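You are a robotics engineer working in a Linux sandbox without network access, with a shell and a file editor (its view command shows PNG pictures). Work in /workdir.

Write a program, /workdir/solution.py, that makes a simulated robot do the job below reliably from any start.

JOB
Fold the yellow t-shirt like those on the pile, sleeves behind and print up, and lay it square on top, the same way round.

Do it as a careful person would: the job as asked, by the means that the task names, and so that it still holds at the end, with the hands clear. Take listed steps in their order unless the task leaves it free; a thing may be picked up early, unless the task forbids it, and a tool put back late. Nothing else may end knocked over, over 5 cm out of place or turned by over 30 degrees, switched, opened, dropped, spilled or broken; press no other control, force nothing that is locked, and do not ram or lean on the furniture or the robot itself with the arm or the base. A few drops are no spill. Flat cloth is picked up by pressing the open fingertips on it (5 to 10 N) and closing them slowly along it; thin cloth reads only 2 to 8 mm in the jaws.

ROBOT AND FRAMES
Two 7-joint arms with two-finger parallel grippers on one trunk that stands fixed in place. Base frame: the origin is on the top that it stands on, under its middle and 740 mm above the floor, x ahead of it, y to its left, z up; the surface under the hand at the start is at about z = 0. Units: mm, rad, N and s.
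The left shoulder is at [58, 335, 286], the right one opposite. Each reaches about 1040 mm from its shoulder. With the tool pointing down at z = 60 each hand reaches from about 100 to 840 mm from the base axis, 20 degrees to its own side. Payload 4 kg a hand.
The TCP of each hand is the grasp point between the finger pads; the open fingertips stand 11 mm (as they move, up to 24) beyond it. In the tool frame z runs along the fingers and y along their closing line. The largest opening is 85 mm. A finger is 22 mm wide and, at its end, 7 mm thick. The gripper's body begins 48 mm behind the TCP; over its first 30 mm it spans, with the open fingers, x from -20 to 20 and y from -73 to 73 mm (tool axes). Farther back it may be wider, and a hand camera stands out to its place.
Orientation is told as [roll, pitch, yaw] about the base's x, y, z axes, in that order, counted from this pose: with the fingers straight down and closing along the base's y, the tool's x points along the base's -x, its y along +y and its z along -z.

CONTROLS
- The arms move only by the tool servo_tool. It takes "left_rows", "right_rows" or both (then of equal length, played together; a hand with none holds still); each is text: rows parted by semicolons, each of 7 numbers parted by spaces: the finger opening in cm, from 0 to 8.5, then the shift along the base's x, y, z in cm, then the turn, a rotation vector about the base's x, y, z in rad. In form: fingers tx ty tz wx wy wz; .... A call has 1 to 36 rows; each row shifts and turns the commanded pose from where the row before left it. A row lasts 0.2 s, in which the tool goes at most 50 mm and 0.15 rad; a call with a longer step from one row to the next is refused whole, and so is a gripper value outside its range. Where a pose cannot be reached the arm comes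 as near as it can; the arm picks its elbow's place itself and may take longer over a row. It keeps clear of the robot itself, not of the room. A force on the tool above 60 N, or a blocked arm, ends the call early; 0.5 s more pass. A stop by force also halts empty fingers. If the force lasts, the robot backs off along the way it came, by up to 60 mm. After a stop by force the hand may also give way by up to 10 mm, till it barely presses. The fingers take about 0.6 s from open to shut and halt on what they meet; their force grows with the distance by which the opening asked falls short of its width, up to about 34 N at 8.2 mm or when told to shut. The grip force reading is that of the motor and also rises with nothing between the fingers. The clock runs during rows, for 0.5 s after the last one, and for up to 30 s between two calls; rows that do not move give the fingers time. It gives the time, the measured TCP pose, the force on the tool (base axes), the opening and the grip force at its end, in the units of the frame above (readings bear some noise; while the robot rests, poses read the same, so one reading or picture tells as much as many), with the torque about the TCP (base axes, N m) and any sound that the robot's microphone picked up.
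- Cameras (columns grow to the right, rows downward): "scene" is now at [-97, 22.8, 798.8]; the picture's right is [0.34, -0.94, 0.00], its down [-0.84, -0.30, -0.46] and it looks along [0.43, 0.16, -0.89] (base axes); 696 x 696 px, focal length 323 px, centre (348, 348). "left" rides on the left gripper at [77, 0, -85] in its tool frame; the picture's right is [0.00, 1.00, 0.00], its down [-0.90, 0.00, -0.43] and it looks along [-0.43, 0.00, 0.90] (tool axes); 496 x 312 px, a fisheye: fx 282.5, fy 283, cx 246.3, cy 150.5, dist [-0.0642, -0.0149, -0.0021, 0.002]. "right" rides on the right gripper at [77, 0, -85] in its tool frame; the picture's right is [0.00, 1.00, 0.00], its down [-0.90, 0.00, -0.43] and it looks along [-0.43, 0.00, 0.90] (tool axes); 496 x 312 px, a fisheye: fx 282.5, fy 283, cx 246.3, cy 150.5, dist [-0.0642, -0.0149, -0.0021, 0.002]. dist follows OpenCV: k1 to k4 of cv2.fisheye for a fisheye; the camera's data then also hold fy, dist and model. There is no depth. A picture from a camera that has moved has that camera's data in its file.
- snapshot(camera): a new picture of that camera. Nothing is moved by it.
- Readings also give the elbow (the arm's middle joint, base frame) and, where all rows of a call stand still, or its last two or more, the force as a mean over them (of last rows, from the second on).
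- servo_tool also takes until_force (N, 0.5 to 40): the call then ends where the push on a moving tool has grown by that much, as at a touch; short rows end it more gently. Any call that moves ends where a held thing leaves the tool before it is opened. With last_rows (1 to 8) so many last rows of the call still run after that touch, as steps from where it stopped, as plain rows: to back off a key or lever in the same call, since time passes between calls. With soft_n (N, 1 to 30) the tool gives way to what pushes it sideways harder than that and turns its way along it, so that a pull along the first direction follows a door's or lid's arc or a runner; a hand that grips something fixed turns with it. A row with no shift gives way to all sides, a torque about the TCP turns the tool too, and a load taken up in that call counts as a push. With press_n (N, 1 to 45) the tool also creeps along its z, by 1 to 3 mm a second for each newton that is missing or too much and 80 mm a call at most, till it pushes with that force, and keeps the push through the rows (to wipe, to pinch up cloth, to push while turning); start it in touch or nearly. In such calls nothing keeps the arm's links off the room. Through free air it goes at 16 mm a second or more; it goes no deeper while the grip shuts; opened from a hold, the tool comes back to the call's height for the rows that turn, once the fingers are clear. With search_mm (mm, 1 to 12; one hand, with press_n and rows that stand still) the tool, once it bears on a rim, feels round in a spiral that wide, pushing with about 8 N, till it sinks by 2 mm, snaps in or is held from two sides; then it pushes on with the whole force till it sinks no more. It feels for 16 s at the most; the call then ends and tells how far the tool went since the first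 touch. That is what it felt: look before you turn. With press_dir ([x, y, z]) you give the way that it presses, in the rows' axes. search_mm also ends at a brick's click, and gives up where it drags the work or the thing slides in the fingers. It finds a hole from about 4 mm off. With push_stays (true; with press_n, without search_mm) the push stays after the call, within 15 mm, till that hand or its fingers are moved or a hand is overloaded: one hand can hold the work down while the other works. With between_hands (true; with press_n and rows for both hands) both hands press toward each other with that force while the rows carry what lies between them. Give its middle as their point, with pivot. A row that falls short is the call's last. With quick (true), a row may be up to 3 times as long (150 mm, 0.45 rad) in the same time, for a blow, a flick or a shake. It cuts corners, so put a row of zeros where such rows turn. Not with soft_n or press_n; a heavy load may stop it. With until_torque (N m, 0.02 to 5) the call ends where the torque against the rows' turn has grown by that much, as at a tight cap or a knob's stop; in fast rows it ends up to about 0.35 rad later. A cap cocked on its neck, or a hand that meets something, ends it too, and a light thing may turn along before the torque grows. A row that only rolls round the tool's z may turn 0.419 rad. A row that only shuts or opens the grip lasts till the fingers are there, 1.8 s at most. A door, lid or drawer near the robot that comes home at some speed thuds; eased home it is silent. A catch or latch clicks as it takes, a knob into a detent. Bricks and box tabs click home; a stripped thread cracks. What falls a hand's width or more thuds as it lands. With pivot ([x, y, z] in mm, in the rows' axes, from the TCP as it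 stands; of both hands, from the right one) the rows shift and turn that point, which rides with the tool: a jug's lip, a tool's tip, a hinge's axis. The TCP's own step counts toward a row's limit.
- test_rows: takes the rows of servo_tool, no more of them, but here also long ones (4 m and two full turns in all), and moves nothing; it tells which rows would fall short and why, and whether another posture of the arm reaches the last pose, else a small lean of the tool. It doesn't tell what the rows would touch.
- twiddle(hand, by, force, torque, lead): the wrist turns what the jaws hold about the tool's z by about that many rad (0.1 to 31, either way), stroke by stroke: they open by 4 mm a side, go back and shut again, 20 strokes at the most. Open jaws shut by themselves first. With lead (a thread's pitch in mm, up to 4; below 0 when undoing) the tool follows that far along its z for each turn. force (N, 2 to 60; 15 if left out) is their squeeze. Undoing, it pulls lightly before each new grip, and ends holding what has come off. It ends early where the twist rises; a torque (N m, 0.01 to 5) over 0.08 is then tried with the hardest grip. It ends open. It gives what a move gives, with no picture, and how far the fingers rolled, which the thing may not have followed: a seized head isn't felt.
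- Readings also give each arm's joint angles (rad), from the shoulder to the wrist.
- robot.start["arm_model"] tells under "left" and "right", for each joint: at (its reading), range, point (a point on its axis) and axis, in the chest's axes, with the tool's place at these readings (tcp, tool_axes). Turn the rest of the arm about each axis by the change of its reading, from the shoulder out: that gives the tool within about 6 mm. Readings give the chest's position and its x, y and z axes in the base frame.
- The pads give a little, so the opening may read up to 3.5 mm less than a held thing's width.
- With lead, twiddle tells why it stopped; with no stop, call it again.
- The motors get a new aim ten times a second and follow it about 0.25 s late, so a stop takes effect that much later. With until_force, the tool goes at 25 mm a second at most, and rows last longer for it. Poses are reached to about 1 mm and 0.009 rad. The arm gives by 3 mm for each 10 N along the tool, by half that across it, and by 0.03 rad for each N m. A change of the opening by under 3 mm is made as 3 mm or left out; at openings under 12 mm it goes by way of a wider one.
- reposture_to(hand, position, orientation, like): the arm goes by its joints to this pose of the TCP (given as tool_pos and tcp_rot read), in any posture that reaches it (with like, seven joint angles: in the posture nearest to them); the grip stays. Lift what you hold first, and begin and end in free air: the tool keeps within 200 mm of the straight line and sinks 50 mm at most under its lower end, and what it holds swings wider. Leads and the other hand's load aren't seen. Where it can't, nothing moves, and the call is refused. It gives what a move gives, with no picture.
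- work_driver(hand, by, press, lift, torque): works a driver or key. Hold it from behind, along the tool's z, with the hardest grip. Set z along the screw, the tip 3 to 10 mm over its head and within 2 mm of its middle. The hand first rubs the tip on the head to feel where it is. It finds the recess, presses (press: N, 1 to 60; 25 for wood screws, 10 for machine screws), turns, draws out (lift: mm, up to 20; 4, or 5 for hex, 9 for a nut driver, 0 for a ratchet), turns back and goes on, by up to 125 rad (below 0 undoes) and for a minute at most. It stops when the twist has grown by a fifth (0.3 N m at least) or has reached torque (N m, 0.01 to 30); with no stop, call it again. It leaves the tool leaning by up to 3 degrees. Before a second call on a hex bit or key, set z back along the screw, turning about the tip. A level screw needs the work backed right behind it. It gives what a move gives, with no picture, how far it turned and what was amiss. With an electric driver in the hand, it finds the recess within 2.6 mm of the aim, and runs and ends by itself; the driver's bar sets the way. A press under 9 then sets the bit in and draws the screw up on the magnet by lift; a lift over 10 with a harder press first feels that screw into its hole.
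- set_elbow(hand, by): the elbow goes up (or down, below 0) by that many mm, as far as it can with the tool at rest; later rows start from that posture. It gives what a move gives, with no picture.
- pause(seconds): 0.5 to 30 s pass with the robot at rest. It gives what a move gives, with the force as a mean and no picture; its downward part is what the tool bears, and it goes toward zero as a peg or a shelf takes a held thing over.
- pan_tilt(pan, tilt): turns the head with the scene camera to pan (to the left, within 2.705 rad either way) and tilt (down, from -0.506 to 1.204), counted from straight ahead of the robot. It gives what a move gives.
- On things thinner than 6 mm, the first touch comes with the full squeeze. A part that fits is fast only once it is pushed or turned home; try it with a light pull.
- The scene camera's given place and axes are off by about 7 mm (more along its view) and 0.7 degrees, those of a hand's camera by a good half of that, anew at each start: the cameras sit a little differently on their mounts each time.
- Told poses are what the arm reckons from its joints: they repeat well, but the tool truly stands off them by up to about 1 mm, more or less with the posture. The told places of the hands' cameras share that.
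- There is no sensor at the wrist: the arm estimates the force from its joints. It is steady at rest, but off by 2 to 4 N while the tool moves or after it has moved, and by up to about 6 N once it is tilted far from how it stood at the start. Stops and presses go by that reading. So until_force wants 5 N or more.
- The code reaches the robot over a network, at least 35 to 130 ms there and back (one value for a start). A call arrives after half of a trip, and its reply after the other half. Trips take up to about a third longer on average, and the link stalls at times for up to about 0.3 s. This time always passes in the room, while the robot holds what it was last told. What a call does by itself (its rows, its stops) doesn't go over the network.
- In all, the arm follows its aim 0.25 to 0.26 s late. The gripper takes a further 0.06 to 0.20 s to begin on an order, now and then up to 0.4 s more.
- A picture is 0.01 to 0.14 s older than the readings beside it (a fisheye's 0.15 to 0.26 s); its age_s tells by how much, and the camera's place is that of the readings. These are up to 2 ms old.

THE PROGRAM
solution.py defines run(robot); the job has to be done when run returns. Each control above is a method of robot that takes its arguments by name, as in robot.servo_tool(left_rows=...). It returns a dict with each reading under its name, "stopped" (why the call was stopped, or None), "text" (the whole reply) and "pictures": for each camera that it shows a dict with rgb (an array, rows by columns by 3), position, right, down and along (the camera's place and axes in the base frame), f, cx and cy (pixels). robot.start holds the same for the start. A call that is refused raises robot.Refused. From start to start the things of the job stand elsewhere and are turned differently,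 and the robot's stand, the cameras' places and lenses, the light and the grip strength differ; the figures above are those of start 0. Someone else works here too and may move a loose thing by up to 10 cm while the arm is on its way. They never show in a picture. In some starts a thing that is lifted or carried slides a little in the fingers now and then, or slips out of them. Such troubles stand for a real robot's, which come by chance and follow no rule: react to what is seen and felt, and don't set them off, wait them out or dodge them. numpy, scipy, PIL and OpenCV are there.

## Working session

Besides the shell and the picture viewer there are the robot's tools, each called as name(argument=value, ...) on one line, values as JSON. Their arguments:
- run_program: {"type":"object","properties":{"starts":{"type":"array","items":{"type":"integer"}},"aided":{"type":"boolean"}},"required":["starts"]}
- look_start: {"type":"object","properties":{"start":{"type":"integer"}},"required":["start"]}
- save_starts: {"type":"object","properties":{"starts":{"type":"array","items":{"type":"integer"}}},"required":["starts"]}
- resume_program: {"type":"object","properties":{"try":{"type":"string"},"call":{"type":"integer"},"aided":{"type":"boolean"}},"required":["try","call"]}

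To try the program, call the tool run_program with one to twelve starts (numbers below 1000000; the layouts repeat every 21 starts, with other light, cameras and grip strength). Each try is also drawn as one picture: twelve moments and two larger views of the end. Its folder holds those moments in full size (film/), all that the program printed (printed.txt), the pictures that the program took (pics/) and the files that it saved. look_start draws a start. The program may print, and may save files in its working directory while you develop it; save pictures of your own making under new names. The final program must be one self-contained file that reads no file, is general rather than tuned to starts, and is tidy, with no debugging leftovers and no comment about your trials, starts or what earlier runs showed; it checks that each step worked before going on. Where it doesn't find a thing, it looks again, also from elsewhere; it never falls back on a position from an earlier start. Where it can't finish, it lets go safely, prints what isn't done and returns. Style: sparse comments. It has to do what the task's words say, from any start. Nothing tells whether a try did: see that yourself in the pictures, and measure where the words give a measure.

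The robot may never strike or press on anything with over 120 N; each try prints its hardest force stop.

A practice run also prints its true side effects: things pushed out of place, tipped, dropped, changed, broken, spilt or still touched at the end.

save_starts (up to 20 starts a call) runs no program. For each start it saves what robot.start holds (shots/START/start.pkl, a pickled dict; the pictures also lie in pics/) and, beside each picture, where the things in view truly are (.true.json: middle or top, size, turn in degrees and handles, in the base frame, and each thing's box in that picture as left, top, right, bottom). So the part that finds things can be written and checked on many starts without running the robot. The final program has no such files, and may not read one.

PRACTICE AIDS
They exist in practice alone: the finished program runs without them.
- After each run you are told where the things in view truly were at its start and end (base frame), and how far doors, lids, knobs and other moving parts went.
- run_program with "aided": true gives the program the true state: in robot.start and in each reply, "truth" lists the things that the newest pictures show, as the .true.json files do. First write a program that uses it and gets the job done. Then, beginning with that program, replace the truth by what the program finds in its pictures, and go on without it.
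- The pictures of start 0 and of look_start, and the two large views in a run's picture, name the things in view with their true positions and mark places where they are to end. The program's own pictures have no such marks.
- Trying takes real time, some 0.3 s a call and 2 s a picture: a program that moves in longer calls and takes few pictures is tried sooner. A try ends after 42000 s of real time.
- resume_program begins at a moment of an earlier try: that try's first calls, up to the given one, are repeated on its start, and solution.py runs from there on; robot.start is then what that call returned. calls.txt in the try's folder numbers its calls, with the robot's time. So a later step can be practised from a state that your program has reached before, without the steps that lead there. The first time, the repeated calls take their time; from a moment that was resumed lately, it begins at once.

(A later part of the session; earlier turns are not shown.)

```bash
cd /workdir; cat dev/simall.sh
```

```text
#!/bin/bash
cd /workdir; export OMP_NUM_THREADS=1 OPENBLAS_NUM_THREADS=1
echo "$@" | tr ' ' '\n' | xargs -P2 -n1 python3 dev/sim.py
python3 dev/sum.py m "$@"
```

```bash
cd /workdir && cat src/e_job.py
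```

```text
# ---------------------------------------------------------------- the job

ROUNDS, LAST_START, TIME_ALLOWED = 125, 3600.0, 4600.0
TROUBLES = Setback, ValueError, IndexError, cv2.error


class Job:
    def __init__(self, robot):
        self.arms = Arms(robot)
        self.scenes = [self.arms.picture("scene", robot.start)]
        self.scene_shift = np.zeros(3)
        self.room = Room(self.scenes)
        self.arms.settle_in(self.room)
        self.layout = self.spot_cost = self.planned_for = self.laid_at = None
        self.random = np.random.default_rng(0)
        self.hem_tries = self.rumpled_lays = self.toss_tries = self.take_off_tries = self.stack_tries = 0
        self.fair_cost, self.two_handed = np.inf, True
        self.last_held, self.drift = [], np.zeros(2)

    # ------------------------------------------------------------ looking

    def scene(self):
        picture = self.arms.picture("scene")
        return dict(picture, position=picture["position"] + self.scene_shift)

    def viewpoints(self, points, lacking, need, height, taken):
        """Hand poses that show the most of these points, best first."""
        options = []
        aim = points.mean(0)
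        for hand in HANDS:
            x, y, turn, lean = grid(np.arange(-280, 281, 70), np.arange(-280, 281, 70),
                                    np.arange(-1.2, 1.3, 0.6), np.arange(-0.25, 1, 0.25)).T
            tips = aim + np.c_[x, y]
            out = azimuth(hand, tips)
            poses = np.c_[lifted(tips, height - 115), out + turn, way(out) * lean[:, None], np.full(len(x), 85)]
            balls = arm_balls(hand, poses)
            waiting = arm_balls(OTHER[hand], self.arms.home[OTHER[hand]])
            cost = self.room.pose_cost(hand, poses, balls) + clash_cost(balls, waiting, BALL_RADII + 25)
            poses, cost = poses[cost < 3], cost[cost < 3]
            axes, mount = np.stack(tool_axes(poses), 1)[:, None], self.arms.mount[hand]
            camera = dict(mount, **{name: mount[name] @ axes for name in ("right", "down", "along")},
                          position=poses[:, None, :3] + mount["position"] @ axes)
            spots = lifted(points, 10)
            shown = sharpness(camera, spots) * in_sight(camera, *project(camera, spots))
            gain = ((shown > need * 1.1) + 0.4 * np.minimum(shown / need, 1.6)) @ lacking / lacking.sum()
            score = gain - 0.04 * cost - 0.05 * np.abs(poses[:, 3] - azimuth(hand, poses))
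            for earlier_hand, earlier in taken:
                score -= 0.25 / len(taken) * (np.minimum(np.abs(poses[:, 3] - earlier[3]), 1)
                                              if earlier_hand == hand else 1.2)
                score -= (earlier_hand == hand) * (norm(poses[:, :2] - earlier[:2]) < 50)
            options += [(score[i], hand, poses[i]) for i in np.argsort(-score)[:3]]
        return [option[1:] for option in sorted(options, key=lambda option: -option[0])]

    def survey(self, wanted, z, height, most=5):
        """A top view in which the hands' cameras show the places that wanted(view) asks for."""
        view = TopView(self.room.low, self.room.high, z, 1.25)
        view.on_felt = self.room.beyond_edge(view.xy).max(-1) < -4

        def add(camera, weight):
            fresh = view.add(camera, weight)
            if self.room.pile is not None:
                foot, eye = self.room.pile_outline(9), camera["position"]
                top = eye[:2] + (foot - eye[:2]) * (eye[2] - z) / (eye[2] - self.room.pile_top)
                view.behind_pile[fresh] = view.hull([*foot, *top])[fresh]

        self.arms.go_home()
        add(self.scene(), 0.2)
        need, taken = 170 / height, []
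        while len(taken) < most:
            points = wanted(view)
            points = points[::1 + len(points) // 320]
            quality = view.read(view.quality, points)
            lacking = (quality < need * 0.9) + 3 * (quality < 0.01)
            if lacking.mean() < 0.03:
                break
            for hand, goal in self.viewpoints(points[lacking > 0], lacking[lacking > 0], need, height, taken):
                if taken and taken[-1][0] != hand:
                    self.arms.go_home()
                if not self.arms.move({hand: goal}, 20):
                    break
            else:
                break
            taken.append((hand, goal))
            add(self.arms.picture(hand), 1)
        self.arms.go_home()
        return view

    def table_points(self, view):
        points = view.xy[::32, ::32].reshape(-1, 2)
        return points[self.room.beyond_edge(points).max(-1) < 0]

    def shirt_mask(self, view):
        cloth = opened(view.garments() & ~view.behind_pile, 4 / view.step)
        parts = pieces(cloth & (self.room.beyond_edge(view.xy).max(-1) < 60), 5000 / view.step ** 2)
        return ndimage.binary_fill_holes(parts[0]) if parts else None

    def see_shirt(self, height, z=4.0):
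        def wanted(view):
            mask = self.shirt_mask(view)
            if mask is None:
                return self.table_points(view)
            gap = np.where(view.behind_pile, np.inf, view.distance(mask))
            points = np.vstack([view.xy[::14, ::14][np.abs(gap[::14, ::14]) < 20],
                                view.xy[::50, ::50][gap[::50, ::50] < 0]])
            return points[norm(points[:, None] - POSTS).min(1) > 72]

        view = self.survey(wanted, z, height, 4)
        mask = self.shirt_mask(view)
        if mask is None:
            raise Setback("the shirt is not in sight")
        return Cloth(view, mask)

    def see_pile(self):
        """Finds the pile, or finds it anew in case it was moved."""
        known = self.room.pile

        def packs(view):
            return [pack for pack in find_packs(view) if pack[0] > 0.3
                    and (known is None or norm(pack[1].origin - known.origin) < 160)]

        def wanted(view):
            frame = next((pack[1] for pack in packs(view)), known)
            if frame is None:
                yellow = view.grown(view.yellow(), 40)[::16, ::16]
                return np.vstack([view.xy[::16, ::16][yellow], self.table_points(view)[::3]])
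            return frame.world(grid(np.arange(-105, 106, 30), np.arange(-90, 161, 25)))

        view = self.survey(wanted, 2 * PACK_HEIGHT, 370, 3 if known else 6)
        found = packs(view)
        if found:
            self.room.note_pile(found[0][1], 2 * PACK_HEIGHT)
        return view if found else None

    def watch_pile(self):
        """Looks closely at the pile unless the scene camera shows it where it was."""
        place = self.room.pile.origin
        view = TopView(place - 260, place + 260, self.room.pile_top, 2)
        view.add(self.scene())
        if not any(norm(frame.origin - place) < 14 for _, frame, _ in find_packs(view)):
            self.see_pile()

    def take_bearings(self):
        """Finds the pile, and charts the room again with the scene camera set right by the hands' cameras."""
        close = self.see_pile() or self.see_pile()
        if close is None:
            raise Stuck("no pile of folded shirts is in sight")
        self.scenes.append(self.scene())
        far = TopView(self.room.low, self.room.high, close.z, close.step)
        for picture in self.scenes:
            far.add(picture)
        weight = ((close.quality > CLOSE) & (far.quality > 0))[::2, ::2].astype(np.float32)
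        near_yellow, far_yellow = (view.yellow()[::2, ::2].astype(np.float32) * 2 - 1 for view in (close, far))
        fits = cv2.matchTemplate(far_yellow * (far.quality > 0)[::2, ::2], (near_yellow * weight)[16:-16, 16:-16],
                                 cv2.TM_CCORR)
        self.scene_shift[:2] = (16 - np.array(cv2.minMaxLoc(fits)[3])) * 2 * close.step
        room = Room([dict(picture, position=picture["position"] + self.scene_shift) for picture in self.scenes])
        room.note_pile(self.room.pile, self.room.pile_top)
        self.room = room
        self.arms.settle_in(room)

    # ------------------------------------------------------------ spreading

    def times_held(self, place):
        """How many times running the cloth at this place has been taken up with two hands."""
        return max((times for where, times in self.last_held if norm(place - where) < 70), default=0)

    def act(self, groups, good=12.0, pace=1.0):
        """Carries out the best errand of the first group that has one within reach."""
        self.arms.go_home()
        for errands in groups:
            plan = choose_plan(self.arms, errands, good)
            if plan:
                self.last_held = [(route[-5][:2], self.times_held(grip.at) + 1 if len(plan.errand) == 2 else 0.1)
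                                  for grip, route in plan.errand.values()]
                return carry_out(self.arms, plan, pace)
        raise Setback("the hands cannot get at the shirt")

    def lay_options(self, grips, length, future, sides=None):
        """Ways to lift the cloth by these grips and draw it out, as (cost, grips by hand, sides, spot)."""
        options = []
        half = norm(grips[0].at - grips[-1].at) / 2
        for hands in itertools.permutations(HANDS, len(grips)):
            held = dict(zip(hands, grips))
            pick = (self.layout.pair_cost(held["left"].at, held["right"].at) if len(grips) == 2
                    else self.layout.hand_cost(hands[0], grips[0].at))
            for signs in [sides] if sides else [(1, -1), (-1, 1)][:len(grips)]:
                placed = dict(zip(hands, signs))
                cost = pick + future + self.layout.lay_cost(placed, half, length)
                options += [(cost[i], held, placed, self.layout.spots[i]) for i in self.layout.best_spots(cost, 3)]
        return sorted(options, key=lambda option: option[0])[:6]

    @staticmethod
    def hauls(centre, options, length):
        for cost, held, sides, spot in options:
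            if cost < 150:
                bar = np.mean([grip.at for grip in held.values()], 0)
                yield cost, haul_errand(held, sides, (bar + centre) / 2, spot, length)

    def both_ways(self, a, b):
        """Cost for places that are to be pinched next, with either hand at either of them."""
        ways = self.layout.either_way([a], [b])
        return self.layout.pinch_cost(a, b) + ways.min(0) + 0.6 * np.minimum(ways.max(0), 15)

    def tosses(self, cloth):
        """Groups of errands that open the shirt up by two of its corners, or else by one; fresh corners come first."""
        layout, f, rim = self.layout, self.layout.spots, cloth.rim
        self.toss_tries += 1
        grips = {i: Grip(rim[i], cloth.out[i], 26) for i in cloth.corners}
        merit = {i: cloth.slimness(i, 120) - 0.002 * layout.pinch_cost(grip.at)
                 + self.random.normal() * 0.04 * np.clip(self.toss_tries - 3, 0, 6) for i, grip in grips.items()}
        held = {i: self.times_held(rim[i]) for i in grips}
        tip = {i: merit[i] + cloth.slimness(i, 60) for i in grips if held[i] < 2}
        pairs = [(norm(rim[a] - rim[b]) / 125 + tip[a] + tip[b], a, b) for a, b in itertools.combinations(tip, 2)
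                 if norm(rim[a] - rim[b]) > 300 and not (held[a] and held[b]) and self.toss_tries % 6]
        for _, a, b in sorted(pairs, reverse=True)[:3]:
            half = norm(rim[a] - rim[b]) / 2
            future = (layout.cloth_cost(f, [(half, -25), (165, 320), (-165, 320), (-half, -25)])
                      + self.both_ways(f(-140, 285), f(140, 285)) + layout.fall_cost(f(0, 150)))
            yield self.hauls(cloth.centre, self.lay_options([grips[a], grips[b]], 340, future), 340)
        ranked = sorted(grips, key=lambda i: 0.5 * (held[i] > 0) - merit[i] - norm(rim[i] - cloth.centre) / 600)
        cramped = layout.pinch_cost(cloth.points) + cloth.view.read(cloth.gap, cloth.points) / 9
        roomiest = cloth.points[cramped.argmin()]
        for grip in [grips[i] for i in ranked[:5]] + [Grip(roomiest + (14, 0), (1, 0), strictness=0.3)]:
            yield self.draw_outs(cloth.centre, grip)

    def draw_outs(self, centre, grip):
        """Errands that lift the shirt by one hand and lay it out long."""
        layout, f = self.layout, self.layout.spots
        future = (layout.cloth_cost(f, [(35, -30), (115, 260), (70, 450), (-70, 450), (-115, 260), (-35, -30)])
                  + layout.pinch_cost(f(0, -10), f(0, 430)) + layout.fall_cost(f(0, 0), f(60, 250), f(-60, 250))
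                  + sum(layout.either_way([f(0, 0)], [f(u, 410)]).min(0) for u in (-50, 50)))
        return self.hauls(centre, self.lay_options([grip], 450, future), 450)

    def hem_lays(self, cloth, hem, width):
        """Groups of errands that lay the shirt flat and face down for folding, or else let the hands change sides."""
        layout, f = self.layout, self.layout.spots
        grips = [Grip(hem(u, cloth.reach(hem, u=u, side=-1)), -hem.v, 26, strictness=4)
                 for u in np.array([1, -1]) * (width / 2 - HEM_HOLD)]
        half = norm(grips[0].at - grips[1].at) / 2
        again = self.both_ways(f(-half, 0), f(half, 0))
        future = self.spot_cost - self.spot_cost.min() + 0.3 * again
        options = self.lay_options(grips, HEM_HANG, future, (-1, 1) if cloth.face_up else (1, -1))
        self.hem_tries += 1
        if options[0][0] < 1.3 * (future + layout.hem_lay_cost()).min() + 12 * self.hem_tries:
            yield self.hauls(cloth.centre, options, HEM_HANG)
        future = layout.cloth_cost(f, OUTLINE - (0, 20)) + 2 * again
        yield self.hauls(cloth.centre, self.lay_options(grips, HEM_HANG, future), HEM_HANG)

    def shun(self, frame, cost):
        self.spot_cost = self.spot_cost + cost * self.layout.near(Frame(frame(0, 20), frame.angle), 50)

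    def spread(self, cloth):
        """The shirt's frame if it is ready for folding; else takes a step toward that."""
        hem = cloth.hem()
        frame = hem and cloth.flat_frame(*hem, 1.7)
        if frame and not cloth.face_up and cloth.flat_frame(*hem, max(1, 0.6 + 0.2 * self.hem_tries)):
            if self.rehearse(cloth, frame, self.fair_cost) < self.fair_cost:
                self.hem_tries = self.rumpled_lays = self.toss_tries = 0
                return frame
            self.shun(frame, 12)
            self.fair_cost += 8
        if frame:
            self.rumpled_lays = 0
        elif hem and self.hem_tries:
            self.shun(hem[0], 4)
            self.rumpled_lays += 0.5 if cloth.flat_frame(*hem, 3) else 1
        if hem and self.rumpled_lays < 2:
            return self.act(itertools.chain(self.hem_lays(cloth, *hem), self.tosses(cloth)))
        self.hem_tries = self.rumpled_lays = 0
        return self.act(self.tosses(cloth))

    # ------------------------------------------------------------ folding

    def folds(self, moves, z):
        """Errands that take each (grip, end) over with one hand."""
        errands = []
        for hands in itertools.permutations(HANDS):
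            errand = {hand: (grip, fold_route(grip, end, z)) for hand, (grip, end) in zip(hands, moves)}
            errands.append((self.layout.pair_cost(errand["left"][0].at, errand["right"][0].at), errand))
        return sorted(errands, key=lambda errand: errand[0])

    def side_folds(self, cloth, frame, side, further=0.0):
        low = cloth.reach(frame, u=side * 135, side=-1) + 20 + further
        hem, sleeve = (side * cloth.reach(frame, v=v, side=side) for v in (low, 305))
        # A tucked sleeve pays out on the way, and drawing it a little toward the hem brings the shoulder in.
        sleeve_line = SLEEVE_LINE + 3 + 2 * side + np.clip(0.2 * (sleeve - 205), -5, 4)
        moves, depth = [], 28 + further
        for u, v, line, down in ((hem, low, HEM_LINE, 0), (sleeve, 305, sleeve_line, 9)):
            grip = Grip(frame(side * u, v), frame.u * side, depth, strictness=4, overrun=30)
            moves.append((grip, frame(side * (2 * line - u + depth), v - down)))
        return self.folds(moves, 10)

    def half_folds(self, cloth, frame, further=0.0):
        across = cloth.sides(frame, [45])[:, 0] + np.array([1, -1]) * (14 + further)
        hem = cloth.lower_edge(frame, across + (8, -8))
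        return self.folds([(Grip(frame(u, v), -frame.v, 33, strictness=8, overrun=24, tilt=0.06),
                            frame(u - across.mean(), HEM_GOAL + hem.mean() - v)) for u, v in zip(across, hem)], 16)

    def stackings(self, packet, frame, further=0.0):
        """Errands that take the packet by its fold, turn it over and draw it onto the pile."""
        layout, pile, top = self.layout, self.room.pile, self.room.pile_top
        fold = packet.lower_edge(frame, (-50, 0, 50)).mean()
        target = Frame(pile.world((0, PACK_HOLD + further + (fold - HALF_FOLD) / 2) - self.drift), pile.angle)

        def grip(u):
            edge = np.clip(packet.reach(frame, u=u, side=-1), fold - 10, fold + 10)
            return Grip(frame(u, edge - 3), -frame.v, fold + further + 35 - edge, strictness=10, tilt=0.12, bulk=4.4)

        def haul(grips, sides, **options):
            return haul_errand(grips, sides, frame(0, 390), target, LENGTH - 6 - fold - further, top, 5, 26, **options)

        errands = []
        if self.two_handed:
            for hands, half in itertools.product(itertools.permutations(HANDS), CORNER_U + np.array([0, 8, -7])):
                grips, sides = dict(zip(hands, (grip(-half), grip(half)))), dict(zip(hands, (1, -1)))
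                cost = (layout.pair_cost(*(frame(-sides[hand] * CORNER_U, fold + 28) for hand in HANDS))
                        + layout.pair_cost(*(target(sides[hand] * CORNER_U, 0) for hand in HANDS)))
                errands.append((cost + abs(half - CORNER_U) / 3, haul(grips, sides, firm=5)))
        else:
            turn = wrap(pile.angle - frame.angle - np.pi)
            for hand, angle in itertools.product(HANDS, (turn, turn - np.sign(turn) * 2 * np.pi)):
                cost = layout.hand_cost(hand, frame(0, fold)) + layout.hand_cost(hand, target.origin) + angle ** 2
                errands.append((cost, haul({hand: grip(0)}, {}, firm=8, turn=angle)))
        errands.sort(key=lambda errand: errand[0])
        return [errand for errand in errands if errand[0] < errands[0][0] + 15]

    def rehearse(self, cloth, frame, limit):
        """The cost of all that is to follow with the shirt lying here; endless if it is over the limit."""
        def strip(low):
            corners = [(-HEM_LINE - 3, low), (HEM_LINE + 3, low), (SLEEVE_LINE + 3, 420), (-SLEEVE_LINE - 3, 420)]
            return Cloth(cloth.view, cloth.view.polygon(frame.world(corners)))

        cost = self.layout.place_cost(frame)
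        for errands in (self.half_folds(strip(0), frame), self.stackings(strip(HALF_FOLD), frame),
                        self.side_folds(cloth, frame, -1), self.side_folds(cloth, frame, 1)):
            plan = choose_plan(self.arms, errands, 7, min(limit - cost, 150))
            if plan is None:
                return np.inf
            cost += plan.cost
        return cost

    def choose_spots(self):
        """Rehearses the folding at the likeliest spots, and notes what it costs at each."""
        self.arms.go_home()
        self.planned_for, self.layout = self.room.pile, Layout(self.room)
        layout, view = self.layout, TopView(self.room.low, self.room.high, 0, 1.25)
        frames, laying = Frame(layout.spots(0, -20), layout.spots.angle), layout.hem_lay_cost()
        for self.two_handed in (True, False)[int(layout.pile_cost().min() > 60):]:
            rough = laying + layout.place_cost(frames) + layout.folding_cost(frames, self.two_handed)
            self.spot_cost = np.full(len(rough), np.inf)
            for i in layout.best_spots(rough, 14, 90):
                shirt = Cloth(view, view.polygon(frames[i].world(OUTLINE)))
                self.spot_cost[i] = self.rehearse(shirt, frames[i], self.spot_cost.min() + 15)
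            self.fair_cost = 1.2 * self.spot_cost.min() + 18
            if self.fair_cost < np.inf:
                return
        raise Stuck("there is no room to fold it within reach of the pile")

    @staticmethod
    def check_crease(cloth, frame, side):
        heights = np.arange(40, 390, 40)
        misses = side * cloth.sides(frame, heights)[int(side > 0)] - crease_line(heights)
        if ((misses < -17) | (misses > np.where(heights < HALF_FOLD, 21, 17))).sum() > 1:
            raise Setback("a side did not fold straight")

    @staticmethod
    def check_strip(cloth, frame):
        heights = np.arange(40, 390, 40)
        low, high = cloth.sides(frame, heights)
        misses = high - low - 2 * crease_line(heights)
        if np.sort(np.abs(misses))[-2] > 34 or not 161 < np.median((high - low)[heights > HALF_FOLD]) < 204:
            raise Setback("the sides did not fold to the pile's width")

    def insist(self, errands, cloth, *args, pace=1.0):
        """Carries out a step of the folding; after a miss it looks again and reaches further into the cloth."""
        for further in (0, 5, 10):
            try:
                return self.act([errands(cloth, *args, further)], 5, pace)
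            except Miss:
                cloth = self.see_shirt(450)
        raise Setback("the fingers get no hold of the shirt")

    def fold(self, cloth, frame):
        """Folds the sides and then the lower half onto the back; returns the packet and its frame."""
        self.insist(self.side_folds, cloth, frame, -1)
        cloth = self.see_shirt(450)
        frame, _ = cloth.fit(frame, outline_marks(SLEEVE_LINE, HALF_WIDTH))
        self.check_crease(cloth, frame, -1)
        self.insist(self.side_folds, cloth, frame, 1)
        cloth = self.see_shirt(450)
        frame = cloth.strip_frame(frame)
        self.check_strip(cloth, frame)
        self.insist(self.half_folds, cloth, frame)
        packet = self.see_shirt(400, 10)
        if np.abs(packet.lower_edge(frame, (-50, 0, 50)) - HALF_FOLD).max() > 24:
            raise Setback("the lower half did not fold straight")
        return packet, frame

    # ------------------------------------------------------------ stacking

    def fault(self, before):
        """By what share of the allowance the shirt on the pile misses being neat; notes where it lies."""
        pile = self.room.pile
        around = pile.world(grid(np.arange(-120, 121, 30), np.arange(-100, 171, 30)))
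        view = self.survey(lambda _: around, self.room.pile_top + 20, 380, 3)
        packs = [pack for pack in find_packs(view) if norm(pack[1].origin - pile.origin) < 120]
        if not packs:
            return np.inf
        _, rough, print_width = packs[0]
        neck = find_neck(view, Frame(rough.origin, pile.angle))
        own = self.laid_at = Frame(rough.origin, heading(neck - rough.origin))
        rim = Cloth(view, view.footprint(own.origin)).rim
        beyond_pile = own.local(rim[before.read(before.distance(before.footprint(pile.origin)), rim) > 6])
        return max((np.abs(beyond_pile - (0, 22)) - (88, 118)).max(initial=0) / 16,
                   self.room.pile_gap(rim).max() / 22,
                   (np.abs(pile.local(own.origin) - (0, 6)) / (16, 25)).max(),
                   (np.abs(pile.local(neck) - PACK_OUTLINE[-1]) / 22).max(),
                   abs(wrap(own.angle - pile.angle)) / 0.17,
                   (2 * PRINT_RADIUS - print_width) / 13)

    def pat(self):
        """Presses the shirt on the pile smooth with open fingertips."""
        arms, pile = self.arms, self.room.pile
        spots = pile.world([(-42, -30), (42, -30), (42, 30), (-42, 30), (-42, 90), (42, 90)])
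        hand = min(HANDS, key=lambda hand: self.layout.hand_cost(hand, spots).sum())
        turns, leans = np.meshgrid(np.arange(-1.6, 1.7, 0.4), np.flatnonzero(norm(LEANS) < 0.45))
        for xy in spots:
            poses = np.array([pose(xy, self.room.pile_top + 20, azimuth(hand, xy) + turn, 45, lean)
                              for turn, lean in zip(turns.flat, LEANS[leans.flat])])
            balls = arm_balls(hand, poses)
            cost = self.room.pose_cost(hand, poses, balls) + clash_cost(balls, arms.balls(OTHER[hand]))
            cost += 3 * norm(poses[:, 4:6]) + 0.3 * np.abs(turns.flat)
            low = poses[cost.argmin()]
            high = low + np.eye(7)[2] * 55
            if cost.min() < 8 and not arms.move({hand: high}, 20):
                if not arms.follow({hand: low[None]}, slack=20):
                    arms.play({hand: [[4.5, 0, 0, 0, 0, 0, 0]] * 5}, press_n=12, press_dir=[0, 0, -1])
                arms.follow({hand: high[None]})

    def stack(self, packet, frame):
        """Lays the packet on the pile; returns how far it is from neat."""
        before = self.see_pile() or self.see_pile()
        if before is None:
            raise Setback("the pile is not in sight")
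        self.laid_at, self.take_off_tries = self.room.pile, 0
        self.insist(self.stackings, packet, frame, pace=0.55)
        fault = self.fault(before)
        if fault > 1.35:
            return fault
        self.pat()
        return self.fault(before)

    def take_off(self):
        """Takes the shirt from the pile back to the table."""
        place, self.laid_at = self.laid_at, None
        spots = np.roll([(55, 80), (-55, 80), (0, 40), (55, -20), (-55, -20)], -self.take_off_tries, 0)
        grips = [Grip(place(u, v + 26), place.v, 26, self.room.pile_top, 0.3, bulk=1.2) for u, v in spots]
        self.take_off_tries += 1
        try:
            self.act(self.draw_outs(self.room.pile(0, 36), grip) for grip in grips)
        except Setback:
            self.laid_at = place if self.take_off_tries < 4 else None
            raise

    def step(self):
        """Looks at the shirt and takes the job on from how it lies; returns whether it is done."""
        self.watch_pile()
        outdated = self.planned_for is None or norm(self.planned_for.origin - self.room.pile.origin) > 35
        if outdated and self.laid_at is None:
            self.choose_spots()
        try:
            cloth = self.see_shirt(420)
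        except Setback:
            if self.laid_at is not None:
                return self.take_off()
            try:
                cloth = self.see_shirt(520)
            except Setback as lost:
                raise Stuck(str(lost)) from None
        self.laid_at = None
        frame = self.spread(cloth)
        if frame is None:
            return False
        # Should this attempt fail, the next is rather made at another spot, and aimed against the drift of this one.
        self.shun(frame, 8)
        if self.stack(*self.fold(cloth, frame)) < 1 + 0.05 * min(self.stack_tries, 4):
            return True
        self.drift += np.clip(self.room.pile.local(self.laid_at(0, 40)) - (0, 44), -18, 18) * (0.35, 0.6)
        self.stack_tries += 1
        if self.arms.reading["time"] > LAST_START:
            raise Stuck("it lies there, but not square")
        print("The shirt does not lie square on the pile; folding it anew.")
        return self.take_off()

    def do(self):
        self.take_bearings()
        trouble = "it would not lie flat"
        for _ in range(ROUNDS):
            try:
                if self.step():
                    return
            except (*TROUBLES, self.arms.robot.Refused) as setback:
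                trouble = str(setback)
                print(f"Trying again: {trouble}")
                self.arms.let_go()
            if self.arms.reading["time"] > TIME_ALLOWED:
                break
        raise Stuck(trouble)


def run(robot):
    job = None
    try:
        job = Job(robot)
        job.do()
    except (Stuck, *TROUBLES, robot.Refused) as reason:
        if job is not None:
            with contextlib.suppress(robot.Refused):
                job.arms.let_go()
        print(f"The shirt is not neatly folded on the pile: {reason}")
```

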